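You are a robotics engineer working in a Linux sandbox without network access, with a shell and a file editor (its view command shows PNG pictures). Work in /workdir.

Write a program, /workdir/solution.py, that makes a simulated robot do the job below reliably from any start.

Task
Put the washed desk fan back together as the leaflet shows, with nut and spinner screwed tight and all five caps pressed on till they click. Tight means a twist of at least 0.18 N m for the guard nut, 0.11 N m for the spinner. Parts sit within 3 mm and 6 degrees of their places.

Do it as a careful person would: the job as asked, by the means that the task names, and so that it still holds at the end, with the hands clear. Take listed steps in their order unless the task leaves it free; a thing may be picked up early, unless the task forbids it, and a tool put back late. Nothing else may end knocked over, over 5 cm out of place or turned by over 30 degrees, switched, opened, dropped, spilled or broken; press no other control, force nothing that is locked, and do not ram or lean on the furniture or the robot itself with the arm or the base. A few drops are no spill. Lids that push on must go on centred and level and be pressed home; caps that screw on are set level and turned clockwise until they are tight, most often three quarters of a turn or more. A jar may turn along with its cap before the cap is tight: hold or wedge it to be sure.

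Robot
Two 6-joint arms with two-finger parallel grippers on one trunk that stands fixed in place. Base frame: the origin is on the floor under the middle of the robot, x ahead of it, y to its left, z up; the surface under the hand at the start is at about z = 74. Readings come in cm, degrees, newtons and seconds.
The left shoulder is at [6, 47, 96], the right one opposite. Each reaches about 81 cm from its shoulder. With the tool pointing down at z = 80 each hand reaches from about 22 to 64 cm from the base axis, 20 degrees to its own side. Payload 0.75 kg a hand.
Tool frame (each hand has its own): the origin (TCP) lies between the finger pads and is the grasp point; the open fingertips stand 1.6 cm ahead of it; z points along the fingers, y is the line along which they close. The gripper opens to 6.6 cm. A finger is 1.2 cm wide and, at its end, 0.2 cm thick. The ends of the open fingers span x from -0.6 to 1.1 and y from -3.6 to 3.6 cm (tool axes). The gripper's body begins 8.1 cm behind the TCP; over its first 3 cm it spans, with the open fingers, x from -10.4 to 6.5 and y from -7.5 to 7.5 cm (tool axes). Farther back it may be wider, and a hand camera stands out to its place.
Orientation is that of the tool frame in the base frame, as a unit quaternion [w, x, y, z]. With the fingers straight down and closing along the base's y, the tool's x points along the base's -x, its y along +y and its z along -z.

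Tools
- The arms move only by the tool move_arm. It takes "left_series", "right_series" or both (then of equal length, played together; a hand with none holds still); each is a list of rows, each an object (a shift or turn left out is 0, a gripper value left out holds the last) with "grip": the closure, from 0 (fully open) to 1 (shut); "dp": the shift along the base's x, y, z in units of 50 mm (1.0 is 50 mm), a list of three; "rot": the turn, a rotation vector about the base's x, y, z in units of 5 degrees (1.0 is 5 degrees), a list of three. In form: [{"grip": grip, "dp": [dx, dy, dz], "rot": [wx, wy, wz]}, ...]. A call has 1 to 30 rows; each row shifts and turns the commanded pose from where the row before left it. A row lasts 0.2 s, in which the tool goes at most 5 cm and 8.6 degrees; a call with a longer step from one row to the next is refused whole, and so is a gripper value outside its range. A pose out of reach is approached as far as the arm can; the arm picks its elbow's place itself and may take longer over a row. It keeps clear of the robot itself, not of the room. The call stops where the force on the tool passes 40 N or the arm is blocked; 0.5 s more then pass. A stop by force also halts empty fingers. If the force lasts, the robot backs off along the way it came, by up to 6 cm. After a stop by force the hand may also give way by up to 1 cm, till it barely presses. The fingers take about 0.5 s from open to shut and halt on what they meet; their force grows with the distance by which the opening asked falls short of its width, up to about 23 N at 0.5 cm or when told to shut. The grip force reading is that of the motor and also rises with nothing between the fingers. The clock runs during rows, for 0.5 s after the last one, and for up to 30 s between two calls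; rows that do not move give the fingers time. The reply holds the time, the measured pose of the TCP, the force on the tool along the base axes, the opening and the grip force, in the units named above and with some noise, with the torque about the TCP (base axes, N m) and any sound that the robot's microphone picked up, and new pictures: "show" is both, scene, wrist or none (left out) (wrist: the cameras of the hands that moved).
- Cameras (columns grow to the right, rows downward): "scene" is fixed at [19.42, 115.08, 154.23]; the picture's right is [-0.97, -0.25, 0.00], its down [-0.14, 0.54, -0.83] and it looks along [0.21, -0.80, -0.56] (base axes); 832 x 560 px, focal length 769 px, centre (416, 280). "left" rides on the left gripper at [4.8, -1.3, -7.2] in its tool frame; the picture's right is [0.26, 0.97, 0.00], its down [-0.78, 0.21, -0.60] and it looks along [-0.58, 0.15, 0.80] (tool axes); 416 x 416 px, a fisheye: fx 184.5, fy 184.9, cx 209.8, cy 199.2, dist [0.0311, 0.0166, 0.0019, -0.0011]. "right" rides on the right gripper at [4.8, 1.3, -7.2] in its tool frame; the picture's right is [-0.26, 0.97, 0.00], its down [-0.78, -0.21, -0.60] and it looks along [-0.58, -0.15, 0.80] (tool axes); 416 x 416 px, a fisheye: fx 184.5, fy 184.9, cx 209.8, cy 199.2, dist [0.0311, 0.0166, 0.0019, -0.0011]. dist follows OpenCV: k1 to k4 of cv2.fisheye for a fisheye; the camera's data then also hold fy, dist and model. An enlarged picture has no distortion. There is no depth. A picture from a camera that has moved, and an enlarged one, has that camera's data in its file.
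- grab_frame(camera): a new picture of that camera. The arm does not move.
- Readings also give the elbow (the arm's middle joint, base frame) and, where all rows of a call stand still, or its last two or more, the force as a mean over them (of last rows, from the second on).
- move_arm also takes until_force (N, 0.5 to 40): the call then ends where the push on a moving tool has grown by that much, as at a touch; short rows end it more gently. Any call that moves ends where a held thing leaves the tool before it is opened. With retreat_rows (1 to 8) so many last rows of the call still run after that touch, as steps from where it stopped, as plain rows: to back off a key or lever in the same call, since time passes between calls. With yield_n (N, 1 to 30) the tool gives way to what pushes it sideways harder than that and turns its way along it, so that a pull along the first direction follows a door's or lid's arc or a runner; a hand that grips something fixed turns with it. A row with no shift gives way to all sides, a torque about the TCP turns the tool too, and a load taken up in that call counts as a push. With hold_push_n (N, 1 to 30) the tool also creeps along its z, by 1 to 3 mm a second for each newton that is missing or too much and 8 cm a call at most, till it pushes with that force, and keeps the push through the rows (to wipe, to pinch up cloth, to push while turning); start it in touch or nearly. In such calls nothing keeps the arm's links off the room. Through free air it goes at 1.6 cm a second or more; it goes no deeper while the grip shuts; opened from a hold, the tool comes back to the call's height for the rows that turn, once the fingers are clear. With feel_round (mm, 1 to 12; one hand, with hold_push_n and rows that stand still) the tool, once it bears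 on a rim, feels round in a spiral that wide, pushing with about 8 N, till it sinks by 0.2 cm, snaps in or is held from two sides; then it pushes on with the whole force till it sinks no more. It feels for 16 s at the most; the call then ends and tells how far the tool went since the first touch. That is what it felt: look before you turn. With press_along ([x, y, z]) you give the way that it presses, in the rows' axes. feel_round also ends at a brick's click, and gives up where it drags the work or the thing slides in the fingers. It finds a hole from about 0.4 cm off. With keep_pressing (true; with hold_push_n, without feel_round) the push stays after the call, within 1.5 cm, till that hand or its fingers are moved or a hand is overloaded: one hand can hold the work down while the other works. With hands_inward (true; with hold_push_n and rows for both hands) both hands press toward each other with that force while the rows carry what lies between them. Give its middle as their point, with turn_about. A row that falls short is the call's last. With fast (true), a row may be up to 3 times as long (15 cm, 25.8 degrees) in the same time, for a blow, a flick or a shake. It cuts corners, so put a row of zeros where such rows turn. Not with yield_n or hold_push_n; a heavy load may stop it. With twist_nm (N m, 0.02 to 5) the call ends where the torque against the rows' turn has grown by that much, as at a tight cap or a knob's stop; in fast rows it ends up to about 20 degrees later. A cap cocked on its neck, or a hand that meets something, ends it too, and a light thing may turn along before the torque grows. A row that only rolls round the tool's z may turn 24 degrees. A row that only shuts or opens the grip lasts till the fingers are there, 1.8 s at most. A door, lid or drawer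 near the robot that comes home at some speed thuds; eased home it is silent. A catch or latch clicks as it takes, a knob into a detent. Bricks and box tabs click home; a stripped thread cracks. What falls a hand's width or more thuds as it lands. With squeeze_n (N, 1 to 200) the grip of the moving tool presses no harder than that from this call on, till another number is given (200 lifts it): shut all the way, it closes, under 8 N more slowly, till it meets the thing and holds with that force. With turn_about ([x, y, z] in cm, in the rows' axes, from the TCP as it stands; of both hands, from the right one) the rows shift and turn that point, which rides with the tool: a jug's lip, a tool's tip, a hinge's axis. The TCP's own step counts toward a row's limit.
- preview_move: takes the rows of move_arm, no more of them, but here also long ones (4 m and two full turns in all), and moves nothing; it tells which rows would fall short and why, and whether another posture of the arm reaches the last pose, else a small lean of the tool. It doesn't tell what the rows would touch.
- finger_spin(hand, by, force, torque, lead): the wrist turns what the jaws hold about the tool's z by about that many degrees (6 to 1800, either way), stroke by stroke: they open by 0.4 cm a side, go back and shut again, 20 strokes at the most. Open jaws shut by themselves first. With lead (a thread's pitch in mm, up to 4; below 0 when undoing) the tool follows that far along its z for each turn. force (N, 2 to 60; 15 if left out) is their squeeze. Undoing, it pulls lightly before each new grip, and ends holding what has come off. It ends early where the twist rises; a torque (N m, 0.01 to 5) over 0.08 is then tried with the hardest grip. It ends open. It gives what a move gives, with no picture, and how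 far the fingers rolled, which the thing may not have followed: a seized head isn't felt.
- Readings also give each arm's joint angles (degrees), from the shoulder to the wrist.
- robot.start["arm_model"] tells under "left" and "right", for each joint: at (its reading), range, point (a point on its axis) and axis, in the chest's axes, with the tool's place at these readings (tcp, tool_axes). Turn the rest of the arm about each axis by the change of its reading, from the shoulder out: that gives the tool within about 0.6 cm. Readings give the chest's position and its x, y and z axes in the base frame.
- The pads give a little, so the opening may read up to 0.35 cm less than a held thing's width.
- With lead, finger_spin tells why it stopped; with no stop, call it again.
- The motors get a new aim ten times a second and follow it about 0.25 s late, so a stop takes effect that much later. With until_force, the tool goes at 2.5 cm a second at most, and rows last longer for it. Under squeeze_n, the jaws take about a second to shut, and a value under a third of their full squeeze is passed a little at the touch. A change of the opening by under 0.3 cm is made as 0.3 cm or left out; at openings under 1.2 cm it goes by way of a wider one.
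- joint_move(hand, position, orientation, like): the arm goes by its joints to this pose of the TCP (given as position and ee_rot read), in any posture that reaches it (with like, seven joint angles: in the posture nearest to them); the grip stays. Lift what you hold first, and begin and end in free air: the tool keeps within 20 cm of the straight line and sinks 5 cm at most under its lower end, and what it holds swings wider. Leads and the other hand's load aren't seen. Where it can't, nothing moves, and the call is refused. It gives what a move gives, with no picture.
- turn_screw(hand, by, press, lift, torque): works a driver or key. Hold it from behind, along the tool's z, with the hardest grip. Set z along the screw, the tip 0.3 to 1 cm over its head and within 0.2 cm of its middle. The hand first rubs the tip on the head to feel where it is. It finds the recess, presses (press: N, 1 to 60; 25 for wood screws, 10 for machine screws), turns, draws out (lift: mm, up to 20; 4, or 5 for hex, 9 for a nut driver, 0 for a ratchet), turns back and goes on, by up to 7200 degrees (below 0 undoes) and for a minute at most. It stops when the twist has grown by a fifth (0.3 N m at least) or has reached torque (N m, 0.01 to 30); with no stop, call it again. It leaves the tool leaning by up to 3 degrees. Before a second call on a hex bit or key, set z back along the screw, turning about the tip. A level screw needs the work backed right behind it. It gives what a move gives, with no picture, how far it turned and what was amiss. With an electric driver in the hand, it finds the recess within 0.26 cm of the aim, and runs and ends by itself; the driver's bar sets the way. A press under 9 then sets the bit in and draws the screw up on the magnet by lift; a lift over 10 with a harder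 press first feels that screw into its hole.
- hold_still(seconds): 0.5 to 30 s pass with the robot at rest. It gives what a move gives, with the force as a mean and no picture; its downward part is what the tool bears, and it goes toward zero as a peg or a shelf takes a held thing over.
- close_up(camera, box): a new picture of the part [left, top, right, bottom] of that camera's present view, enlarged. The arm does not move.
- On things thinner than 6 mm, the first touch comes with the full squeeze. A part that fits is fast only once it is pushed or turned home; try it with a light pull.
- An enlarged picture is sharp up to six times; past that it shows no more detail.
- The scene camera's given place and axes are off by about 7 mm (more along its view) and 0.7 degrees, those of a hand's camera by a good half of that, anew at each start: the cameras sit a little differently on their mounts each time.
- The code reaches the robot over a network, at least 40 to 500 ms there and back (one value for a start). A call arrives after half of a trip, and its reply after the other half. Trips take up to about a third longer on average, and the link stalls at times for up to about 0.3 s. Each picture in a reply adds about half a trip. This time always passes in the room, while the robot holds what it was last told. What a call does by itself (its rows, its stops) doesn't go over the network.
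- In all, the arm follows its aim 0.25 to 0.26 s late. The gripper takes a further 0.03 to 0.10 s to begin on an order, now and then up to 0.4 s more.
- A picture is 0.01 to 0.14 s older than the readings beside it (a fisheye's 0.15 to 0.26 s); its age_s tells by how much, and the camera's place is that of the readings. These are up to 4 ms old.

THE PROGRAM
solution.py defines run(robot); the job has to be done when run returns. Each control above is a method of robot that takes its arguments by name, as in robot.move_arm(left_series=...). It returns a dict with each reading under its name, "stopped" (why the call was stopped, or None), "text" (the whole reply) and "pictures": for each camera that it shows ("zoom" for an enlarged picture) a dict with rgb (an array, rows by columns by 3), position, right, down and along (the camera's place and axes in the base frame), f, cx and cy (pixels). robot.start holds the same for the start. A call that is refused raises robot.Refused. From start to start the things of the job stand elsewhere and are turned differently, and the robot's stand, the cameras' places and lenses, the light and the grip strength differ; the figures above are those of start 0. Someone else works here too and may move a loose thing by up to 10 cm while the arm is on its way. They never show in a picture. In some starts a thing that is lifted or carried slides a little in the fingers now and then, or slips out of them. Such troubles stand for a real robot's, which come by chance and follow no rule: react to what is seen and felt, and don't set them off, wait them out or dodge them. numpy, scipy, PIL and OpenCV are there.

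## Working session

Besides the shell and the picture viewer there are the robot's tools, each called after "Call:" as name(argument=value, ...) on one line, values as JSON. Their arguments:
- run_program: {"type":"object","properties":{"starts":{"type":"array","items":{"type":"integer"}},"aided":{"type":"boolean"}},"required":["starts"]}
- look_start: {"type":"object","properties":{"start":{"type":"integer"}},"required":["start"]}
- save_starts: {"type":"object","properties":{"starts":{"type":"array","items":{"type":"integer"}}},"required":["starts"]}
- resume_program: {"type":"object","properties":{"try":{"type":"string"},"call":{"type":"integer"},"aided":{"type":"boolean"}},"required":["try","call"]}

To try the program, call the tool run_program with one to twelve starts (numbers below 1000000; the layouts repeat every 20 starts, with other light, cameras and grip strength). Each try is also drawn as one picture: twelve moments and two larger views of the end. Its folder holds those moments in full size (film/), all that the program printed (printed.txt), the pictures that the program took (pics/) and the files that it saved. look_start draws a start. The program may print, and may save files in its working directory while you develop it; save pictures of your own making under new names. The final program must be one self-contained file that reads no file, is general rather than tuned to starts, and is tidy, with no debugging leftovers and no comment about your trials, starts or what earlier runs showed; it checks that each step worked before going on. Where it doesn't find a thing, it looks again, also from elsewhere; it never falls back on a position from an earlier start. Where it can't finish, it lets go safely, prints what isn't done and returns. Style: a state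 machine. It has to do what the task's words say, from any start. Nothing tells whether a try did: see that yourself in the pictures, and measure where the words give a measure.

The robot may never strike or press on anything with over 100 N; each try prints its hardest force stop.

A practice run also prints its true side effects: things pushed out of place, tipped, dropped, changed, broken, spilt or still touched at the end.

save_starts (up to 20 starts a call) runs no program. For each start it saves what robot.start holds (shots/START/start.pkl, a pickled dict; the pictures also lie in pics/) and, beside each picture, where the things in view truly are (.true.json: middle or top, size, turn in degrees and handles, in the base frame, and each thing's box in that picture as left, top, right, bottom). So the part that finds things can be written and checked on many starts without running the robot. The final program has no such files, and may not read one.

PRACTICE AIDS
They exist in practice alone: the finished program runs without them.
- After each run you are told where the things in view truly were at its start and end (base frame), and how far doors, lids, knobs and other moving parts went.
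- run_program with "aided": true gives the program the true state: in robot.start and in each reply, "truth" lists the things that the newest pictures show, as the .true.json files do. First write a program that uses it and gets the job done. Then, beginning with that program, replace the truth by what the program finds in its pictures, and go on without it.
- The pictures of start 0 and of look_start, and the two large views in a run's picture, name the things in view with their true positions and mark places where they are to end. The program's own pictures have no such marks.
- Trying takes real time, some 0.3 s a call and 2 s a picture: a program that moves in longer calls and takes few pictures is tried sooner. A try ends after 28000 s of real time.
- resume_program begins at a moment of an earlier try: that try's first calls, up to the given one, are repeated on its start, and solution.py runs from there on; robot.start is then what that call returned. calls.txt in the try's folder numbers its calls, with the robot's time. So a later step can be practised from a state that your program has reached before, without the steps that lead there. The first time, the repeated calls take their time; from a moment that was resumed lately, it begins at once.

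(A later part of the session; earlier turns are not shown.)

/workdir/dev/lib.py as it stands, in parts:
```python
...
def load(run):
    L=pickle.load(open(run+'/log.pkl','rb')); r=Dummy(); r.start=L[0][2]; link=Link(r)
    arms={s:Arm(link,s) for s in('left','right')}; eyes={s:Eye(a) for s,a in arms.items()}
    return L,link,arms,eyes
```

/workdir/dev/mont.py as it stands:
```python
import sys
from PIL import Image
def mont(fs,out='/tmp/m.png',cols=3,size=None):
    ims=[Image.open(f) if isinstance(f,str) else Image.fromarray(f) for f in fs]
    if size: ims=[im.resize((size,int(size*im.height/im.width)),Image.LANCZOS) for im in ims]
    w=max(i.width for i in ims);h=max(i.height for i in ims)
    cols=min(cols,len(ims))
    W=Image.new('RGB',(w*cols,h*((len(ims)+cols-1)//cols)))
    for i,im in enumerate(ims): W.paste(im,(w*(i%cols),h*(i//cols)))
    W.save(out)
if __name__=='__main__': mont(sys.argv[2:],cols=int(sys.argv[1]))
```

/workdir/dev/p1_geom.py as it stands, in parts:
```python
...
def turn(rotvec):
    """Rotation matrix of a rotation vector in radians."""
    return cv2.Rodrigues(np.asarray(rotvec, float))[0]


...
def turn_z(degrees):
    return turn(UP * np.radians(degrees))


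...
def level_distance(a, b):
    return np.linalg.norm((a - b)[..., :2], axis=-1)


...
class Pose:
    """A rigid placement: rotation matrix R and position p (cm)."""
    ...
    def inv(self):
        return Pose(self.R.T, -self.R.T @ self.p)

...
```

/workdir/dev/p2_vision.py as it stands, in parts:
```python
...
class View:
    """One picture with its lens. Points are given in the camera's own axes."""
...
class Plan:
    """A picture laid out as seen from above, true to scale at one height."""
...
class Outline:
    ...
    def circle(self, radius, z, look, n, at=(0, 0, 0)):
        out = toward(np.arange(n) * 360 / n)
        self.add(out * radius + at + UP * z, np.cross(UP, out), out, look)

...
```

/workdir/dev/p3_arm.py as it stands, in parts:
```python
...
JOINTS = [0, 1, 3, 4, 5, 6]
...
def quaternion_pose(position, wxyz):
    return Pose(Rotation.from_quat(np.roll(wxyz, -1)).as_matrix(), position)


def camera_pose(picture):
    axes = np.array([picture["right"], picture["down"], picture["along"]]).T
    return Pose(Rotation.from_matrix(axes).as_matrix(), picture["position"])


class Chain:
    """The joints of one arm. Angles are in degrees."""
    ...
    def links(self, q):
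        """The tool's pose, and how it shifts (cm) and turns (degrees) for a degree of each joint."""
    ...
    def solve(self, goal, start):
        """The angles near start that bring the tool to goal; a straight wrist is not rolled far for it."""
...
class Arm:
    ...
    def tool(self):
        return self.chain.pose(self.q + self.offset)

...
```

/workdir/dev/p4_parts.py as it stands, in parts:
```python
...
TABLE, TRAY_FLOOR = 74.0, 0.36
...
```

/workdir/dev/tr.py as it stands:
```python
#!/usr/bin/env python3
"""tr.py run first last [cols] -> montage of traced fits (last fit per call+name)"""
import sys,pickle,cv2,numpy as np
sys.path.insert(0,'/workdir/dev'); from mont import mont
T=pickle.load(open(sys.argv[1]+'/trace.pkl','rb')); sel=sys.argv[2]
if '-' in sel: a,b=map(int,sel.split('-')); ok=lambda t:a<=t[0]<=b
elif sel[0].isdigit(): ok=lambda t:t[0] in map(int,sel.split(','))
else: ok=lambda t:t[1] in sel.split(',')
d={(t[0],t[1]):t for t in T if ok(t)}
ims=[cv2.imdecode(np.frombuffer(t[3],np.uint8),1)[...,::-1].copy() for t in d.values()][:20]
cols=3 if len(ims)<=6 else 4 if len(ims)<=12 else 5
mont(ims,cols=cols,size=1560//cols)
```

View /tmp/m.png

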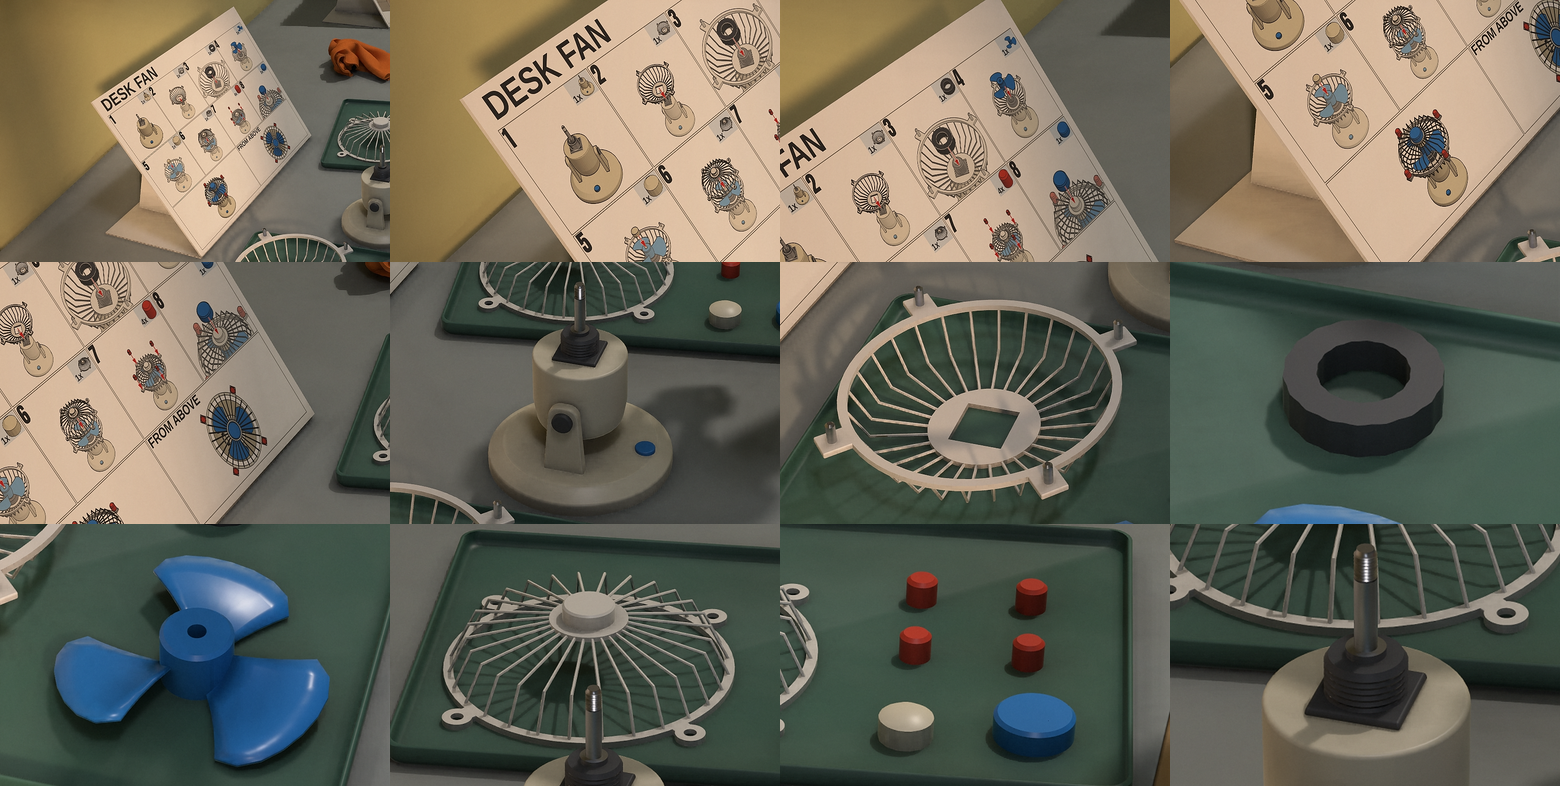

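```bash
cd /workdir; cat > /tmp/a.py <<'E'
exec(open('/workdir/dev/lib.py').read())
def trace(*a): pass
L0=pickle.load(open('runs/011_start25/log.pkl','rb')); st=L0[0][2]
ch=Chain(st['arm_model']['left'],Pose(np.transpose(st['chest axes']),st['chest position']))
for run in ('012','013'):
    L=pickle.load(open(f'runs/{run}_start25/log.pkl','rb'))
    for i,(n,k,r) in enumerate(L):
        if n=='move_arm' and len(k.get('left_series',[]))>12:
            q=np.array(r['left_joint angles'])[JOINTS]; tool,J=ch.links(q)
            F=np.array(r['left_force']);T=np.array(r['left_wrist_torque'])
            tau=np.degrees(J[:3].T@F)/100+J[3:].T@T
            print(run,i,len(k['left_series']),k.get('twist_nm'),r['left_opening'],'q',q.round(0),'tau',tau,'Tz',T[2],'toolz',round(T@tool.axis,2), 'STOP' if r['stopped'] else '')
E
python3 /tmp/a.py | cut -c1-170 | awk 'NR%1==0' | tail -70
```

```text
012 1 29 None 1.44 q [30. 25. 66.  0. 88. -4.] tau [ 0.2   0.82 -0.57  0.12 -0.71 -0.02] Tz -0.02 toolz 0.02 
012 5 19 None 6.6 q [ 39.  30. 100.  -0.  35.  -4.] tau [-0.22 -0.47 -0.12  0.08  0.03  0.08] Tz 0.06 toolz -0.08 
012 16 15 None 5.04 q [39. 16. 91. -0. 59. -4.] tau [0.   2.3  3.05 0.11 1.11 0.03] Tz 0.0 toolz -0.03 
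012 17 14 None 5.04 q [60. 37. 57. -7. 75. 30.] tau [ 0.22  0.07  0.21  0.19  0.23 -0.01] Tz -0.02 toolz 0.01 
012 37 21 0.3 4.96 q [ 56.  41.  65.   8.  63. -39.] tau [ 0.38 -0.38  2.58 -0.13  2.27 -0.02] Tz 0.02 toolz 0.02 
012 41 18 None 6.36 q [60. 41. 64. -8. 64. 31.] tau [-0.24  2.06  4.77  0.26  3.01  0.03] Tz -0.03 toolz -0.02 
012 49 21 0.3 4.92 q [ 56.  41.  65.   8.  62. -39.] tau [-0.09 -3.91 -1.55  0.13  0.57  0.07] Tz 0.02 toolz -0.08 
012 53 18 None 6.32 q [60. 41. 64. -8. 63. 31.] tau [ 0.38 -0.15 -0.22 -0.02 -0.   -0.07] Tz -0.02 toolz 0.07 
012 58 21 0.3 4.92 q [ 56.  41.  65.   9.  62. -40.] tau [-0.09 -0.88  2.48 -0.27  2.31 -0.01] Tz 0.05 toolz 0.01 
012 62 18 None 6.32 q [60. 41. 65. -8. 63. 31.] tau [-0.49  2.63  5.09  0.1   3.04  0.01] Tz -0.02 toolz -0.01 
012 65 21 0.3 4.92 q [ 55.  41.  65.   9.  63. -40.] tau [ 1.42 -0.39  3.65  0.07  3.15 -0.03] Tz 0.04 toolz 0.03 
012 69 18 None 6.32 q [60. 41. 64. -8. 63. 31.] tau [-0.7   1.72  3.4   0.09  2.04  0.06] Tz 0.01 toolz -0.06 
012 73 21 0.3 4.92 q [ 56.  41.  65.   8.  62. -39.] tau [1.22 0.11 3.41 0.31 2.65 0.03] Tz 0.05 toolz -0.03 
012 77 18 None 6.32 q [61. 41. 65. -8. 63. 32.] tau [-0.14  1.43  3.58  0.16  2.35 -0.01] Tz -0.03 toolz 0.01 
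012 82 21 0.3 4.92 q [ 56.  40.  66.   8.  61. -39.] tau [ 0.97 -0.01  3.18  0.27  2.53  0.07] Tz 0.08 toolz -0.07 
012 86 18 None 6.32 q [61. 41. 65. -8. 63. 32.] tau [ 0.48 -0.21 -0.89  0.21 -0.58  0.02] Tz 0.02 toolz -0.02 
012 89 21 0.3 4.96 q [ 56.  40.  67.   9.  61. -40.] tau [ 1.24 -0.08  2.7   0.34  2.18  0.06] Tz 0.07 toolz -0.06 
012 93 18 None 6.36 q [61. 40. 66. -8. 62. 32.] tau [-0.63  1.92  4.67  0.19  2.95  0.07] Tz 0.01 toolz -0.07 
012 96 21 0.3 4.92 q [ 56.  41.  66.   8.  62. -40.] tau [1.18 0.31 3.98 0.17 3.   0.01] Tz 0.06 toolz -0.01 
012 100 18 None 6.32 q [60. 40. 66. -8. 62. 32.] tau [-0.09  1.33  2.2   0.22  1.16  0.03] Tz -0.02 toolz -0.03 
012 104 21 0.3 4.96 q [ 56.  41.  66.   9.  62. -40.] tau [ 1.05 -0.49  3.54 -0.06  3.02 -0.01] Tz 0.07 toolz 0.01 
012 108 18 None 6.36 q [61. 40. 66. -8. 62. 32.] tau [-0.14  1.14  2.96  0.07  2.04 -0.03] Tz -0.02 toolz 0.04 
013 7 29 0.12 4.96 q [ 51.  42.  66.  24.  64. -80.] tau [1.54 0.54 3.59 0.07 2.78 0.07] Tz 0.11 toolz -0.07 
013 9 17 None 6.56 q [ 66.  42.  66. -24.  64.  73.] tau [-1.69  1.58  4.92  0.42  3.43  0.02] Tz -0.07 toolz -0.02 
013 14 29 0.12 5.04 q [ 51.  42.  66.  24.  64. -80.] tau [ 1.57  0.33  3.96 -0.14  3.16  0.05] Tz 0.12 toolz -0.05 
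013 16 16 None 6.6 q [ 66.  42.  66. -24.  64.  73.] tau [-1.25  1.43  4.7   0.52  3.26  0.01] Tz -0.09 toolz -0.01 
013 19 29 0.12 5.04 q [ 51.  42.  66.  24.  64. -80.] tau [ 0.85 -0.75  3.64 -0.38  3.35  0.01] Tz 0.08 toolz -0.01 
013 21 16 None 6.56 q [ 66.  42.  65. -24.  65.  73.] tau [-1.99  1.66  4.91  0.35  3.42  0.04] Tz -0.05 toolz -0.04 
013 26 29 0.12 5.08 q [ 51.  42.  66.  24.  65. -81.] tau [ 1.1  -0.74  3.75 -0.28  3.34 -0.01] Tz 0.14 toolz 0.01 
013 28 17 None 6.6 q [ 66.  42.  66. -24.  65.  73.] tau [-0.87  0.97  4.53  0.58  3.33  0.05] Tz -0.05 toolz -0.04 
013 31 29 0.12 5.12 q [ 51.  42.  66.  24.  64. -80.] tau [ 0.33 -0.05  2.78 -0.19  2.32  0.09] Tz 0.11 toolz -0.1 
013 33 16 None 6.6 q [ 66.  42.  66. -24.  65.  73.] tau [-1.66  1.97  4.82  0.46  3.17  0.04] Tz -0.05 toolz -0.04 
013 38 29 0.12 5.08 q [ 51.  42.  66.  24.  64. -80.] tau [ 1.28 -0.46  3.34 -0.24  2.9   0.03] Tz 0.15 toolz -0.03 
013 40 16 None 6.56 q [ 66.  42.  66. -24.  64.  73.] tau [-1.24  1.59  4.85  0.55  3.33  0.05] Tz -0.05 toolz -0.05 
013 43 29 0.12 5.04 q [ 51.  42.  66.  24.  64. -80.] tau [ 0.98 -1.12  3.17 -0.06  2.98  0.03] Tz 0.16 toolz -0.03 
013 45 17 None 6.6 q [ 66.  42.  66. -24.  64.  73.] tau [-1.77  1.36  4.62  0.39  3.23  0.07] Tz -0.05 toolz -0.06 
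013 50 29 0.12 4.96 q [ 51.  42.  66.  24.  64. -81.] tau [ 1.28 -0.79  3.01 -0.19  2.72 -0.06] Tz 0.1 toolz 0.05 
013 52 16 None 6.6 q [ 66.  42.  66. -24.  64.  73.] tau [-1.95  1.58  4.84  0.34  3.39  0.04] Tz -0.04 toolz -0.04 
013 55 29 0.12 4.96 q [ 51.  42.  67.  24.  64. -81.] tau [ 1.21 -1.24  3.35 -0.15  3.31  0.04] Tz 0.11 toolz -0.05 
013 57 17 None 6.56 q [ 66.  42.  66. -25.  64.  73.] tau [-1.43  1.64  5.02  0.39  3.42 -0.04] Tz -0.14 toolz 0.04 
013 62 29 0.12 5.04 q [ 51.  42.  67.  25.  63. -81.] tau [ 1.62  0.13  3.39 -0.11  2.8   0.05] Tz 0.09 toolz -0.05 
013 64 17 None 6.6 q [ 66.  42.  66. -24.  64.  73.] tau [-1.25  1.18  4.31  0.45  3.04  0.04] Tz -0.06 toolz -0.04 
013 67 29 0.12 5.08 q [ 51.  42.  67.  24.  63. -81.] tau [ 0.77  1.03  3.95 -0.47  2.78  0.06] Tz 0.13 toolz -0.07 
013 69 17 None 6.6 q [ 66.  42.  66. -24.  64.  73.] tau [-2.1   1.75  4.79  0.3   3.23  0.06] Tz -0.05 toolz -0.06 
013 74 29 0.12 5.12 q [ 51.  42.  67.  24.  63. -80.] tau [ 1.18 -0.43  3.47 -0.18  3.06  0.09] Tz 0.14 toolz -0.1 
013 76 17 None 6.6 q [ 66.  42.  66. -25.  64.  73.] tau [-1.6   1.78  5.02  0.49  3.34  0.03] Tz -0.1 toolz -0.03 
013 79 29 0.12 5.08 q [ 51.  42.  66.  24.  64. -81.] tau [ 0.8  -0.53  3.82 -0.27  3.27  0.03] Tz 0.16 toolz -0.03 
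013 81 17 None 6.56 q [ 66.  42.  66. -24.  64.  73.] tau [-1.42  1.46  4.63  0.48  3.23  0.07] Tz -0.01 toolz -0.07 
013 86 29 0.12 5.04 q [ 51.  42.  66.  24.  64. -81.] tau [ 1.07  0.35  3.67 -0.21  2.73  0.01] Tz 0.16 toolz -0.01 
013 88 17 None 6.6 q [ 66.  42.  66. -24.  64.  73.] tau [-1.47  1.53  4.77  0.47  3.28  0.01] Tz -0.09 toolz -0.01 
013 91 29 0.12 5.08 q [ 51.  42.  67.  24.  63. -78.] tau [ 0.69  1.18  4.37 -0.03  2.8   0.58] Tz 0.72 toolz -0.58 
013 93 16 None 6.56 q [ 66.  42.  66. -24.  64.  73.] tau [-1.42  1.71  4.83  0.46  3.23  0.  ] Tz -0.1 toolz -0.0 
013 98 29 0.12 5.0 q [ 50.  42.  67.  25.  63. -79.] tau [ 0.73  0.1   4.17 -0.13  2.95  0.38] Tz 0.65 toolz -0.39 
013 100 17 None 6.6 q [ 66.  42.  67. -25.  64.  73.] tau [-2.1   1.24  4.38  0.19  3.09  0.04] Tz -0.06 toolz -0.04 
013 103 29 0.12 4.96 q [ 50.  42.  67.  24.  63. -79.] tau [ 0.49  0.84  4.13 -0.25  2.71  0.37] Tz 0.56 toolz -0.37 
013 105 16 None 6.56 q [ 66.  42.  67. -25.  64.  73.] tau [-1.85  0.91  4.26  0.34  3.15  0.08] Tz -0.02 toolz -0.08 
013 110 29 0.12 4.96 q [ 50.  42.  67.  25.  63. -80.] tau [ 1.58  0.51  4.04 -0.19  2.82  0.31] Tz 0.55 toolz -0.32 
013 112 17 None 6.56 q [ 66.  42.  66. -24.  64.  73.] tau [-1.72  1.54  4.92  0.45  3.43  0.04] Tz -0.05 toolz -0.04 
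013 115 29 0.12 5.0 q [ 50.  42.  67.  25.  63. -79.] tau [ 0.95 -0.35  3.37  0.08  2.53  0.4 ] Tz 0.65 toolz -0.41 
013 117 16 None 6.6 q [ 66.  42.  66. -24.  64.  73.] tau [-1.72  1.26  4.53  0.37  3.23  0.05] Tz -0.04 toolz -0.05 
013 122 29 0.12 5.0 q [ 50.  42.  67.  25.  63. -79.] tau [1.15 0.36 4.   0.02 2.85 0.48] Tz 0.66 toolz -0.48 
013 124 17 None 6.6 q [ 66.  43.  66. -24.  64.  73.] tau [-0.88  1.13  4.57  0.61  3.29  0.06] Tz -0.03 toolz -0.06 
013 127 29 0.12 5.0 q [ 50.  42.  66.  25.  63. -80.] tau [ 1.03  0.79  4.41 -0.32  2.95  0.28] Tz 0.54 toolz -0.28 
013 129 17 None 6.6 q [ 66.  42.  66. -24.  64.  73.] tau [-1.31  0.63  4.21  0.43  3.18  0.08] Tz -0.03 toolz -0.08 
013 134 29 0.12 5.04 q [ 51.  42.  66.  25.  63. -79.] tau [ 1.54 -0.08  3.66  0.16  2.84  0.51] Tz 0.67 toolz -0.51 
013 136 17 None 6.6 q [ 66.  42.  66. -24.  64.  73.] tau [-1.48  1.22  4.52  0.38  3.21  0.05] Tz -0.06 toolz -0.05 
013 139 29 0.12 4.52 q [ 56.  35.  81.  12.  42. -30.] tau [-0.68 -2.5  -3.51  0.17 -1.5   0.06] Tz -0.03 toolz -0.06 STOP
```

```bash
cd /workdir; cat > /tmp/a.py <<'E'
exec(open('/workdir/dev/lib.py').read())
L=pickle.load(open('runs/009_start6/log.pkl','rb')); st=L[0][2]
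chest=Pose(np.transpose(st['chest axes']),st['chest position'])
ch={s:Chain(st['arm_model'][s],chest) for s in('left','right')}
aim={s:quaternion_pose(st[s+'_position'],st[s+'_ee_rot']) for s in ch}
for i,(n,k,r) in enumerate(L):
    if n=='joint_move': aim[k['hand']]=quaternion_pose(k['position'],k['orientation'])
    if n!='move_arm': continue
    for s in ch:
        if s+'_series' not in k: continue
        for row in k[s+'_series']:
            aim[s]=Pose(turn(np.radians(5*np.array(row.get('rot',[0,0,0.]))))@aim[s].R,aim[s].p+5*np.array(row.get('dp',[0,0,0.])))
        if r['stopped']: aim[s]=quaternion_pose(r[s+'_position'],r[s+'_ee_rot'])
        q=np.array(r[s+'_joint angles'])[JOINTS]; tool,J=ch[s].links(q)
        qa=ch[s].solve(aim[s],q)
        F=np.array(r[s+'_force']);T=np.array(r[s+'_wrist_torque'])
        tau=np.degrees(J[:3].T@F)/100+J[3:].T@T
        if tool.p[2]<77: print(i,s[0],'p',tool.p,'dq',q-qa,'tau',tau,'F',F,'T',T)
E
python3 /tmp/a.py | cut -c1-200 | tail -60
```

```text
7 l p [47.98 50.59 76.1 ] dq [ 0.02  0.18  0.19  0.09  0.02 -0.01] tau [ 0.07 -1.99 -1.53 -0.11 -0.14 -0.07] F [2.2 0.2 4.4] T [ 0.06  0.31 -0.07]
8 l p [47.91 50.58 75.62] dq [ 0.02  0.1   0.29  0.09  0.1  -0.01] tau [ 0.07 -2.11 -1.16 -0.01  0.12 -0.  ] F [ 0.9 -0.1  5.3] T [0.03 0.3  0.  ]
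9 l p [47.94 50.59 75.55] dq [ 0.02 -0.48  0.3   0.1   0.57 -0.11] tau [-0.15 -5.43 -0.67 -0.11  1.56 -0.04] F [-5.3  0.  16.7] T [-0.01  0.52 -0.04]
10 l p [47.93 50.66 75.52] dq [-0.08 -1.18  0.43  0.1   1.03 -0.11] tau [ 0.22 -9.91 -2.64  0.02  1.82 -0.  ] F [-5.5 -1.  28. ] T [0.01 0.74 0.  ]
11 l p [48.03 50.57 75.61] dq [-0.15 -0.37  0.88 -0.2   0.23  0.04] tau [ 0.2  -2.07  3.08 -0.06  2.4  -0.08] F [-13.2  -1.4  10.6] T [ 0.09 -0.3  -0.08]
12 l p [47.85 50.59 75.56] dq [ 0.27  0.73 -0.61  0.54  0.21 -0.48] tau [ 0.32 -3.41 -5.77  0.12 -2.39  0.03] F [13.2  0.3  2.3] T [-0.06  0.25  0.03]
13 l p [47.92 50.63 75.62] dq [-0.36 -0.27  0.52 -0.44 -0.27 -0.04] tau [-0.1  -1.73  1.29 -0.25  1.15 -0.12] F [-7.1 -0.1  6.9] T [ 0.15 -0.26 -0.12]
14 l p [47.43 50.57 75.63] dq [ 0.07  1.57 -0.05 -0.2   0.1   0.1 ] tau [-0.26  0.47 -3.08  0.06 -1.86  0.06] F [10.6  1.4 -5.7] T [-0.12  0.27  0.06]
15 l p [47.15 50.35 75.68] dq [-0.1   1.03  0.87 -0.16 -0.52 -0.1 ] tau [-0.09  1.97  1.74  0.12  0.24  0.08] F [-3.  -0.2 -4.1] T [-0.04 -0.34  0.07]
16 l p [47.56 50.67 75.67] dq [ 0.16  0.97  0.69 -0.48  0.17  0.71] tau [ 0.14  1.09  0.79 -0.07  0.38 -0.07] F [-0.3 -0.2 -1.7] T [ 0.04  0.32 -0.07]
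17 l p [47.47 50.65 75.67] dq [ 0.22  1.11  0.08 -0.21 -0.44  0.16] tau [ 0.46 -0.14 -2.07  0.07 -1.45 -0.05] F [ 5.8 -0.5 -3.2] T [ 0.11 -0.3  -0.04]
18 l p [47.63 50.7  75.67] dq [-0.18  0.71  0.34  0.14  0.18 -0.08] tau [-0.26 -0.01  0.63  0.04  0.61  0.08] F [-1.5  0.3  1.5] T [-0.09  0.31  0.08]
19 l p [48.02 50.3  75.99] dq [ 0.03  0.3   0.54 -0.07 -0.11  0.11] tau [ 0.01  0.35  3.09 -0.09  1.62 -0.04] F [-9.7 -0.7  3. ] T [ 0.07 -0.33 -0.04]
20 l p [48.4  50.77 75.63] dq [ 0.27  0.23 -0.15  0.13  0.56 -0.08] tau [ 0.3  -4.29 -3.3  -0.01 -0.47 -0.08] F [ 4.5 -0.1  9. ] T [ 0.03  0.46 -0.09]
21 l p [48.35 50.76 75.56] dq [ 0.33 -0.11 -0.34 -0.17  1.03  0.4 ] tau [ 0.14 -5.9  -2.6   0.18  0.44  0.08] F [-0.1 -0.5 15.1] T [-0.1   0.48  0.07]
22 l p [48.4  50.78 75.61] dq [-0.52  0.08  0.28 -0.47 -0.06 -0.03] tau [-0.66 -1.    1.8  -0.18  1.23  0.03] F [-7.8  0.8  5.3] T [ 0.01 -0.31  0.03]
23 l p [47.41 50.8  75.6 ] dq [-0.04  1.58 -0.3   0.11 -0.08 -0.19] tau [ 0.15 -0.15 -3.66  0.1  -2.06  0.04] F [11.5  0.6 -4.7] T [-0.09  0.24  0.04]
24 l p [47.44 50.81 75.56] dq [ 0.1  -0.78  0.68 -0.04  0.79 -0.15] tau [ 0.25 -5.45  3.48 -0.01  3.74 -0.11] F [-19.1  -2.1  22.1] T [ 0.02 -0.18 -0.11]
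25 l p [47.4  50.88 75.58] dq [-0.45 -0.28  0.14 -0.26  1.19 -0.65] tau [-0.66 -6.49 -0.28 -0.28  1.98 -0.05] F [-8.4  0.9 20.6] T [-0.01  0.38 -0.04]
26 l p [47.4  50.82 75.58] dq [-0.58  0.07  0.04 -0.03  0.58 -0.38] tau [-0.23 -5.08 -0.69 -0.22  1.13 -0.06] F [-5.4  0.2 15.1] T [ 0.1   0.11 -0.06]
27 l p [47.51 50.79 75.59] dq [-0.06 -0.52  1.29 -0.17  0.39 -0.43] tau [-0.3  -3.31  4.43 -0.29  3.67 -0.09] F [-19.   -0.8  16.8] T [ 0.11 -0.17 -0.09]
28 l p [47.5  50.79 75.56] dq [-0.34 -0.68  0.39  0.5   1.34 -1.06] tau [ 0.11 -8.   -0.83  0.02  2.4  -0.02] F [-8.2 -1.  24.9] T [-0.09  0.68 -0.01]
29 l p [47.44 50.77 75.61] dq [-0.54  1.18 -0.38  0.05  0.46 -0.03] tau [-0.59 -0.84 -3.31 -0.13 -1.54  0.06] F [ 9.4  2.1 -1.8] T [-0.07  0.35  0.07]
30 l p [47.47 50.75 75.6 ] dq [ 0.12 -0.03  0.36 -0.35  1.12  0.2 ] tau [-0.31 -2.78  2.42 -0.24  2.62 -0.07] F [-11.   -0.1  13.1] T [ 0.09  0.45 -0.06]
31 l p [47.52 50.79 75.59] dq [-0.2  -0.32  0.54 -0.41  0.67 -0.17] tau [ 0.09 -2.7   3.48 -0.14  2.84 -0.13] F [-15.2  -1.3  13.3] T [ 0.09 -0.26 -0.13]
32 l p [47.48 50.78 75.56] dq [-0.31  0.51  0.05 -0.61  0.79  0.31] tau [-0.09 -4.82 -2.96 -0.23 -0.02 -0.13] F [ 2.7  0.8 11.5] T [ 0.07  0.54 -0.14]
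33 l p [47.94 50.66 76.18] dq [ 0.13  0.25  0.77 -0.22 -0.37 -0.04] tau [-0.24  0.3   2.98  0.05  1.54  0.03] F [-9.5 -0.3  2.9] T [-0.06 -0.37  0.02]
34 l p [48.1  50.56 75.55] dq [-0.13 -0.64 -0.02 -0.46  0.9   0.38] tau [-0.38 -7.59 -1.75 -0.29  1.44 -0.08] F [-5.5  0.6 21.5] T [ 0.07  0.39 -0.07]
35 l p [48.12 50.55 75.54] dq [ 0.28 -0.88  0.61 -0.48  0.61  0.07] tau [ 0.21 -6.54  1.22 -0.18  2.74 -0.15] F [-13.7  -1.3  22. ] T [ 0.14 -0.04 -0.15]
36 l p [48.06 50.52 75.54] dq [-0.47  1.1  -0.25  0.3   0.71 -0.63] tau [-0.56 -2.96 -2.98 -0.09 -0.64  0.07] F [5.5 1.6 5.4] T [-0.11  0.46  0.08]
37 l p [48.04 50.55 75.62] dq [ 0.09  1.45  0.16 -0.51 -0.4   0.36] tau [ 0.01 -0.15 -3.65 -0.1  -2.09 -0.06] F [11.5  1.1 -4.7] T [ 0.06  0.23 -0.06]
38 l p [47.83 50.55 75.58] dq [-0.1   1.71 -0.42  0.2  -0.35 -0.12] tau [-0.37  0.22 -3.16 -0.03 -2.27  0.04] F [ 9.6  1.6 -6. ] T [-0.06 -0.32  0.04]
39 l p [47.77 50.55 75.58] dq [ 0.29 -0.25  0.47  0.01  0.12 -0.24] tau [ 0.59 -3.82  1.67  0.05  2.02 -0.07] F [-11.3  -2.2  13.9] T [ 0.13 -0.32 -0.07]
40 l p [47.74 50.55 75.55] dq [ 0.63 -0.35  0.24  0.24  1.25 -0.04] tau [ 1.05 -6.95 -1.41  0.51  1.62  0.07] F [-4.9 -3.1 20.4] T [-0.16  0.53  0.07]
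41 l p [47.74 50.57 75.55] dq [-0.61 -0.6   0.85 -0.02  1.16 -0.37] tau [-0.53 -5.87  2.02 -0.13  3.45  0.01] F [-14.2   0.   22.3] T [-0.07  0.57  0.02]
42 l p [47.74 50.58 75.56] dq [ 0.44  0.64  0.08  0.07  0.86 -0.03] tau [ 0.85 -3.33 -2.32  0.38 -0.1   0.09] F [ 3.2 -2.   7.7] T [-0.1   0.51  0.1 ]
43 l p [47.77 50.57 75.59] dq [-0.08 -0.14  0.77 -0.11 -0.46 -0.13] tau [ 0.27 -1.5   2.15 -0.07  1.62 -0.1 ] F [-9.3 -1.2  7.5] T [ 0.09 -0.26 -0.1 ]
44 l p [47.76 50.63 75.56] dq [ 0.4   0.71 -0.2  -0.11  0.68  0.  ] tau [ 0.81 -3.03 -2.47  0.14 -0.29 -0.11] F [ 4.  -1.3  6.5] T [-0.01  0.48 -0.12]
45 l p [47.78 50.57 75.59] dq [ 0.39 -0.51  0.26  0.28  0.62 -0.18] tau [ 0.53 -5.09  2.1   0.36  2.79  0.09] F [-14.2  -2.7  18.9] T [-0.11 -0.11  0.09]
46 l p [47.86 50.62 75.58] dq [ 0.06  0.36  0.5  -0.21  0.31  0.04] tau [ 0.23 -1.26  3.82 -0.08  2.65 -0.07] F [-14.2  -1.6   9.3] T [ 0.1  -0.26 -0.07]
47 l p [47.69 50.58 75.63] dq [-0.36  1.43  0.06 -0.27 -0.   -0.25] tau [-0.22  0.64 -2.96 -0.21 -1.88 -0.11] F [10.4  1.7 -6.1] T [ 0.04  0.23 -0.12]
48 l p [47.78 50.58 75.59] dq [-0.32 -1.01  0.65  0.05  1.41  0.46] tau [-0.22 -6.55  3.24  0.1   4.06  0.14] F [-19.8  -1.5  25.4] T [-0.06  0.04  0.14]
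49 l p [47.66 50.53 75.56] dq [ 0.14  1.56  0.02 -0.37  0.01  0.41] tau [ 0.04 -0.02 -3.35 -0.13 -1.86 -0.11] F [10.8  1.1 -4.5] T [ 0.05  0.32 -0.12]
50 l p [47.84 50.97 75.58] dq [-0.03  0.01 -0.04 -0.07  0.09  0.03] tau [-0.44 -1.85 -2.6  -0.27 -0.8  -0.04] F [5.8 1.7 2.4] T [ 0.05  0.37 -0.04]
57 l p [57.84 51.55 76.71] dq [ 0.33 -0.28  0.28 -0.39  0.32  0.53] tau [-0.34 -0.91  1.79  0.11  1.07  0.12] F [-7.5 -0.2  5.1] T [-0.1   0.29  0.1 ]
58 l p [57.85 51.54 76.16] dq [ 0.33 -0.2   0.25 -0.39  0.26  0.63] tau [-0.46 -0.98  1.6   0.02  0.97  0.05] F [-7.   0.2  5.1] T [-0.05  0.29  0.04]
59 l p [57.85 51.54 75.74] dq [ 0.33 -0.32  0.34 -0.4   0.19  0.64] tau [-0.65 -0.91  1.39  0.04  0.87  0.07] F [-6.1  0.6  4.7] T [-0.07  0.31  0.06]
60 l p [57.92 51.55 75.64] dq [ 0.33 -0.85  0.45 -0.5   0.31  0.74] tau [-0.05 -3.52  1.19  0.03  0.97  0.02] F [-10.2  -0.8  11.5] T [-0.08  0.39  0.  ]
61 l p [58.07 51.56 75.6 ] dq [ 0.33 -1.39  0.48 -0.31  0.43  0.45] tau [ 0.61 -6.77  1.32 -0.05  1.22 -0.08] F [-16.7  -2.5  20.4] T [-0.01  0.46 -0.07]
62 l p [58.35 51.58 75.65] dq [ 0.33 -1.93  0.41 -0.32  0.33  0.46] tau [-0.69 -9.32  2.12  0.04  1.72  0.07] F [-24.5  -0.9  28.3] T [-0.11  0.56  0.04]
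63 l p [58.39 51.49 75.61] dq [ 0.09 -1.13  0.31  1.66 -0.23 -1.57] tau [-0.33 -6.44  0.3  -0.1   0.56 -0.08] F [-13.1  -0.3  17.8] T [-0.01  0.26 -0.1 ]
64 l p [58.7  51.61 75.59] dq [ 0.35 -1.54  0.09  1.98 -0.01 -1.87] tau [-0.79 -8.98 -0.17  0.06  0.49  0.09] F [-16.2   0.   24.1] T [-0.13  0.47  0.04]
65 l p [58.74 51.64 75.68] dq [-0.21 -1.16 -0.41 -0.   -0.51  0.33] tau [-0.53 -6.16 -1.72  0.13 -0.69  0.14] F [-6.6  0.2 13.5] T [-0.05 -0.35  0.12]
66 l p [58.82 51.58 75.59] dq [ 0.08 -1.68  0.35  1.24 -0.14 -1.05] tau [ 0.13 -9.21 -0.33 -0.04  0.6  -0.05] F [-15.9  -1.5  24.5] T [-0.05  0.52 -0.07]
67 l p [58.93 51.66 75.66] dq [ 0.47 -0.79 -0.32  1.02  0.32 -0.89] tau [-0.1  -6.56 -2.42 -0.07 -0.52 -0.07] F [-3.7  0.  14.6] T [-0.02  0.45 -0.07]
68 l p [58.91 51.61 75.59] dq [ 0.09 -1.4   0.29  3.99 -0.6  -4.09] tau [ 0.54 -7.32 -0.09 -0.05  0.22 -0.08] F [-14.1  -2.2  18.9] T [ 0.1  -0.18 -0.03]
69 l p [58.85 51.66 75.66] dq [ 0.31 -0.74 -0.97 -1.65 -0.86  1.99] tau [-0.11 -5.62 -6.43  0.04 -2.72  0.08] F [11.   1.1  5.9] T [-0.05 -0.25  0.04]
70 l p [58.39 51.53 75.63] dq [ 0.63  0.52 -0.09  0.62 -0.46 -0.28] tau [ 0.46  0.67 -0.26 -0.07 -0.37 -0.09] F [ 1.7 -0.6 -2.6] T [ 0.09 -0.36 -0.07]
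71 l p [57.71 51.45 75.63] dq [-0.08  0.85 -0.48  0.81 -0.5  -0.64] tau [-0.77 -0.27 -3.39  0.05 -1.33  0.09] F [11.4  2.3 -3.4] T [-0.06  0.31  0.09]
72 l p [58.07 51.45 75.66] dq [-0.04  0.03 -0.04  0.3   0.08 -0.42] tau [ 0.56 -1.2  -2.02 -0.06 -0.66 -0.09] F [ 5.2 -0.5  0.9] T [ 0.02  0.32 -0.07]
```

```bash
cd /workdir; cat > /tmp/a.py <<'E'
exec(open('/workdir/dev/lib.py').read())
import json
ims=[]
for s in range(20):
    st=pickle.load(open(f'shots/{s}/start.pkl','rb')); p=st['pictures']['scene']
    plan=Plan(View(p),camera_pose(p),TABLE); im=plan.rgb.astype(np.uint8).copy()
    T=json.load(open(f'shots/{s}/pics/000_scene.true.json'))['things']
    taken=np.zeros(im.shape[:2],bool)
    for t in T:
        if 'tray' in t['name']:
            loc=Pose(turn_z(t['yaw']),t['centre']).inv()(plan.PLACES)
            taken|=(abs(loc[...,0])<t['size'][0]/2)&(abs(loc[...,1])<t['size'][1]/2)
        if t['name']=='fan motor': fan=np.array(t['centre'])
    taken|=plan.PLACES[...,0]<26
    away=level_distance(plan.PLACES,fan)
    room=ndimage.distance_transform_edt(~taken|(away<8.5))*plan.CELL
    L,R=np.array([6,47,96.]),np.array([6,-47,96.])
    reach=np.maximum(level_distance(plan.PLACES,L),level_distance(plan.PLACES,R)+6)
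    cost=np.where(room>7.8,np.maximum(reach,58)+0.1*away-0.2*np.minimum(room,11),np.inf)+100*(away>25)
    b=np.unravel_index(cost.argmin(),cost.shape); w=plan.PLACES[b]
    d={}
    for t in T: d.setdefault(t['name'],[]).append(np.array(t['centre']))
    print(s,fan[:2],w[:2],'DL %.1f DR %.1f'%(level_distance(w,L),level_distance(w,R)),' '.join('%s %.0f/%.0f'%(k.split()[0][:5],min(level_distance(w,x) for x in v),min(level_distance(x,L if k in('rear guard','guard nut','fan rotor') else R) for x in v)) for k,v in d.items() if 'tray' not in k and 'motor' not in k))
    cv2.circle(im,(int(b[1]),int(b[0])),29,(255,0,0)); ims.append(im[::-1,::-1][:,60:-60].copy())
mont(ims,cols=4)
E
python3 /tmp/a.py
```

```text
0 [48.1 12.4] [33.75  2.25] DL 52.7 DR 56.5 rear 38/54 fan 37/36 front 27/60 guard 25/42 spinn 14/51 centr 14/46 locki 21/38
1 [48.7  4.8] [33.75  0.5 ] DL 54.2 DR 55.0 rear 36/52 fan 34/35 front 31/58 guard 22/43 spinn 16/51 centr 14/46 locki 21/37
2 [54.9 -3.3] [34.5 -3.5] DL 58.0 DR 52.0 rear 33/60 fan 30/43 front 38/59 guard 19/51 spinn 24/48 centr 23/42 locki 30/38
3 [48.4  4.6] [33.75 -0.25] DL 54.8 DR 54.4 rear 37/53 fan 38/35 front 31/57 guard 26/41 spinn 16/50 centr 14/45 locki 21/36
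4 [48.4  6.6] [33.75 -2.  ] DL 56.3 DR 52.9 rear 38/53 fan 37/35 front 28/56 guard 25/43 spinn 14/47 centr 14/42 locki 21/35
5 [47.7  0.9] [34.5 -3.5] DL 58.0 DR 52.0 rear 35/57 fan 33/39 front 31/55 guard 22/48 spinn 17/46 centr 16/40 locki 23/33
6 [44.9 -3.5] [34.5 -3.5] DL 58.0 DR 52.0 rear 27/52 fan 28/35 front 28/48 guard 15/45 spinn 17/39 centr 19/34 locki 25/27 orang 67/62
7 [47.3 10.2] [33.75  5.75] DL 49.7 DR 59.6 rear 36/53 fan 33/35 front 29/59 guard 22/42 spinn 15/53 centr 14/48 locki 21/39
8 [43.2  2.3] [34.5 -3.5] DL 58.0 DR 52.0 rear 33/51 fan 34/33 front 26/51 guard 22/41 spinn 13/43 centr 15/38 locki 21/30
9 [47.3 -3.4] [34.5 -3.5] DL 58.0 DR 52.0 rear 30/56 fan 29/39 front 34/52 guard 17/49 spinn 21/43 centr 21/37 locki 28/30
10 [43.7  7. ] [33.75 -0.75] DL 55.2 DR 53.9 rear 35/49 fan 35/31 front 27/52 guard 23/40 spinn 14/46 centr 14/41 locki 21/32
11 [54.8  0.1] [34.5 -3.5] DL 58.0 DR 52.0 rear 38/58 fan 35/40 front 36/60 guard 24/48 spinn 21/51 centr 18/46 locki 24/39
12 [43.4  0. ] [34.5 -3.5] DL 58.0 DR 52.0 rear 33/49 fan 34/31 front 27/51 guard 22/40 spinn 14/44 centr 14/39 locki 21/30
13 [54.   0.2] [34.5 -3.5] DL 58.0 DR 52.0 rear 38/60 fan 35/42 front 34/61 guard 24/50 spinn 19/52 centr 16/46 locki 22/40
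14 [47.9  9.6] [33.75  7.25] DL 48.5 DR 60.9 rear 36/53 fan 32/35 front 30/60 guard 21/41 spinn 15/54 centr 14/50 locki 21/40
15 [43.8  0.6] [33.75 -2.25] DL 56.5 DR 52.7 rear 29/50 fan 30/33 front 25/50 guard 18/42 spinn 13/43 centr 15/38 locki 21/29
16 [52.5 10.8] [33.75  3.25] DL 51.8 DR 57.4 rear 42/58 fan 39/40 front 32/62 guard 28/46 spinn 17/54 centr 15/49 locki 22/41
17 [ 44.7 -10. ] [33.75 -4.25] DL 58.3 DR 51.0 rear 25/55 fan 25/38 front 35/46 guard 13/49 spinn 23/37 centr 23/31 locki 30/25
18 [48.1  6. ] [33.75  0.5 ] DL 54.2 DR 55.0 rear 37/55 fan 35/37 front 28/58 guard 24/44 spinn 14/50 centr 14/44 locki 21/37
19 [44.1 -4.7] [34.5 -3.5] DL 58.0 DR 52.0 rear 27/55 fan 26/38 front 30/50 guard 14/48 spinn 18/41 centr 19/36 locki 26/28
```

View /tmp/m.png

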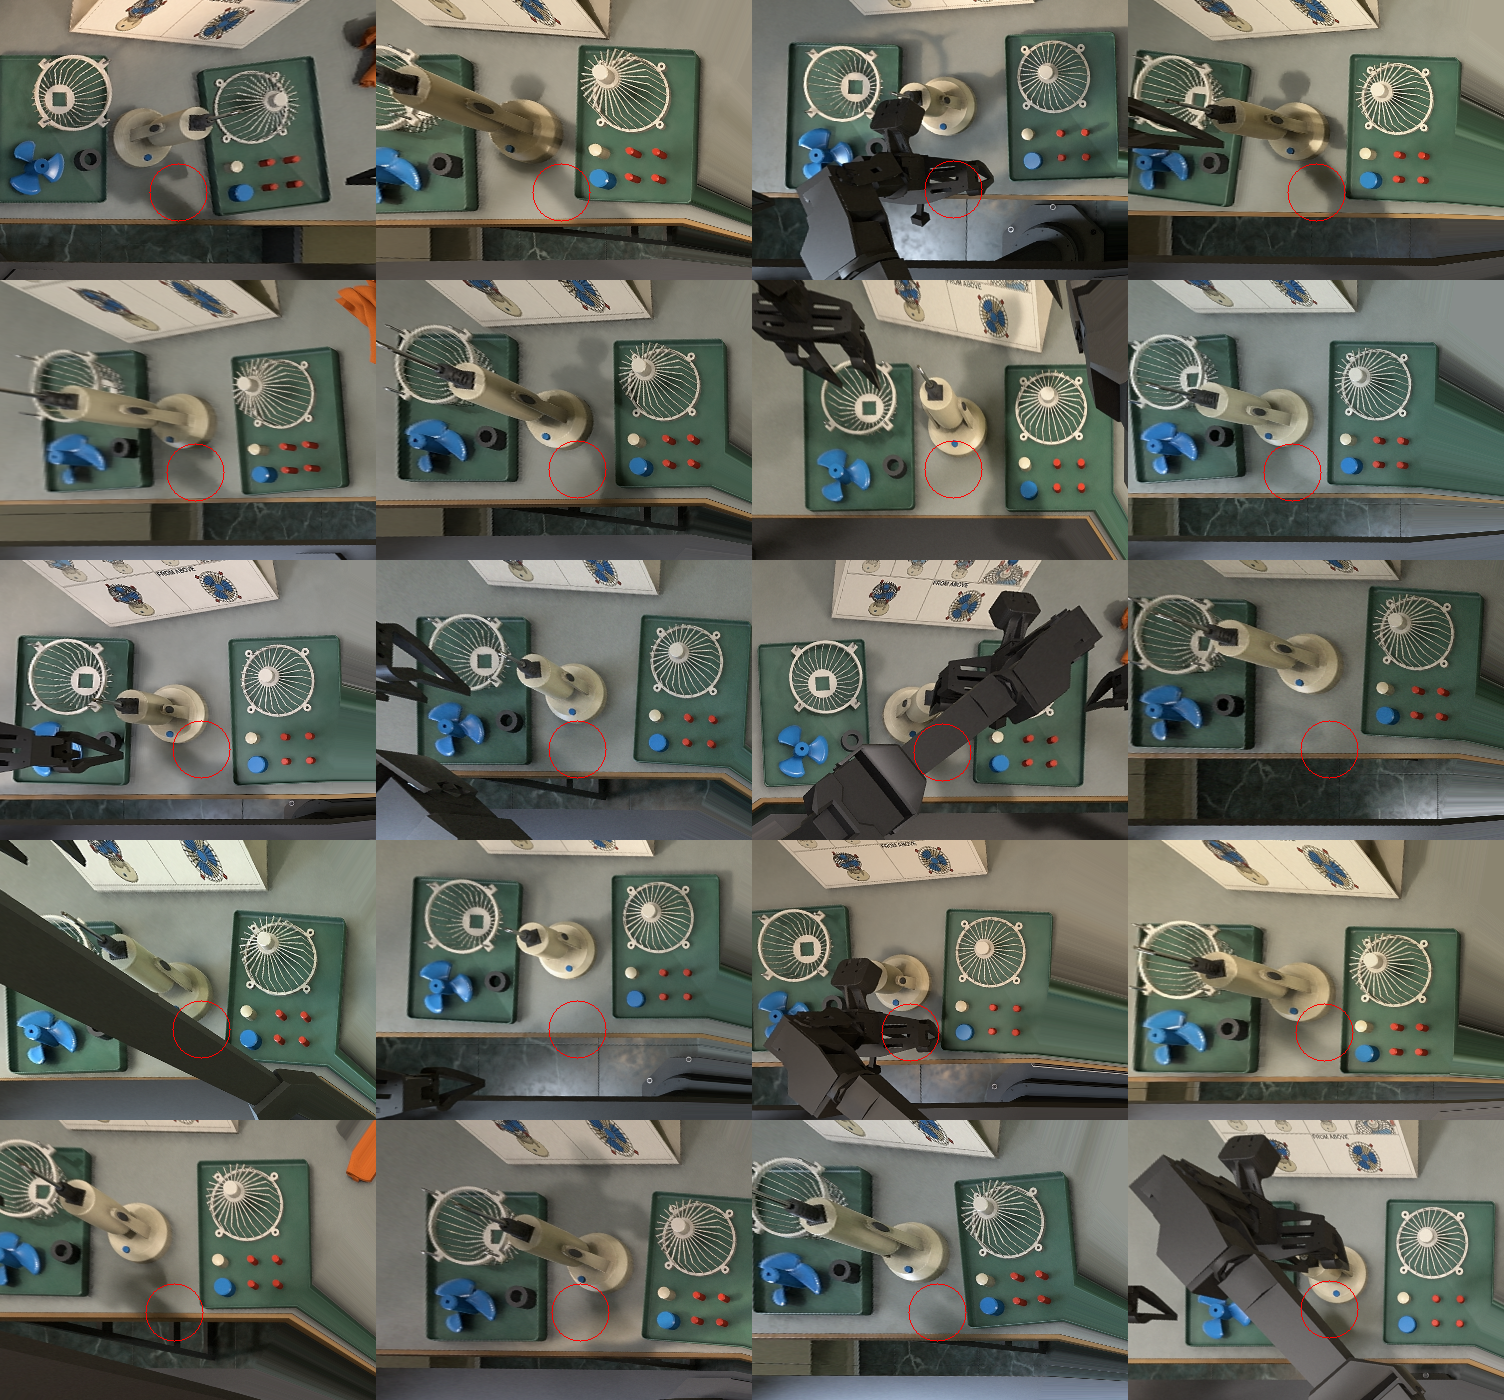

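```bash
cd /workdir; for d in runs/010* runs/011* runs/012* runs/013*; do echo $d $(stat -c %y $d/printed.txt | cut -c12-19) $(ls -lt --time-style=full-iso $d/pics | tail -1 | awk '{print substr($7,1,8)}') $(grep wall $d/printed.txt) "$(tail -1 $d/calls.txt | cut -c1-80)"; done; sed -n 240,262p runs/013_start25/calls.txt | cut -c1-150; du -sh runs; df -h /workdir | tail -1
```

```text
runs/010_start22 02:01:14 00:00:00 45 60.7 s move_arm
runs/010_start31 02:01:14 00:00:00 45 63.8 s move_arm
runs/010_start36 02:01:14 00:00:00 45 73.2 s move_arm
runs/010_start37 02:01:14 00:00:00 45 60.4 s move_arm
runs/011_start25 02:14:58 00:00:00 wall 252 cpu 41 122 223.2 s close_up
runs/012_start25 02:22:36 00:00:00 wall 379 cpu 5 237 440.7 s move_arm
runs/013_start25 02:34:56 00:00:00 wall 648 cpu 6 380 816.3 s close_up
240 442.1 s move_arm
241 443.9 s move_arm
242 445.9 s move_arm
243 447.1 s move_arm
244 455.5 s move_arm
245 456.7 s move_arm
246 460.7 s move_arm
247 460.8 s grab_frame
248 461.0 s close_up
249 463.1 s move_arm
250 464.3 s move_arm
251 472.7 s move_arm
252 473.9 s move_arm
253 477.7 s move_arm
254 479.7 s move_arm
255 481.3 s move_arm
256 489.8 s move_arm
257 490.9 s move_arm
258 494.8 s move_arm
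259 494.8 s grab_frame
260 494.9 s close_up
261 497.0 s move_arm
262 498.7 s move_arm
609M	runs
/dev/vda        252G  2.1G   80G   3% /
```

```bash
cd /workdir; python3 dev/tr.py runs/012_start25 nut
```

```text
(no output)
```

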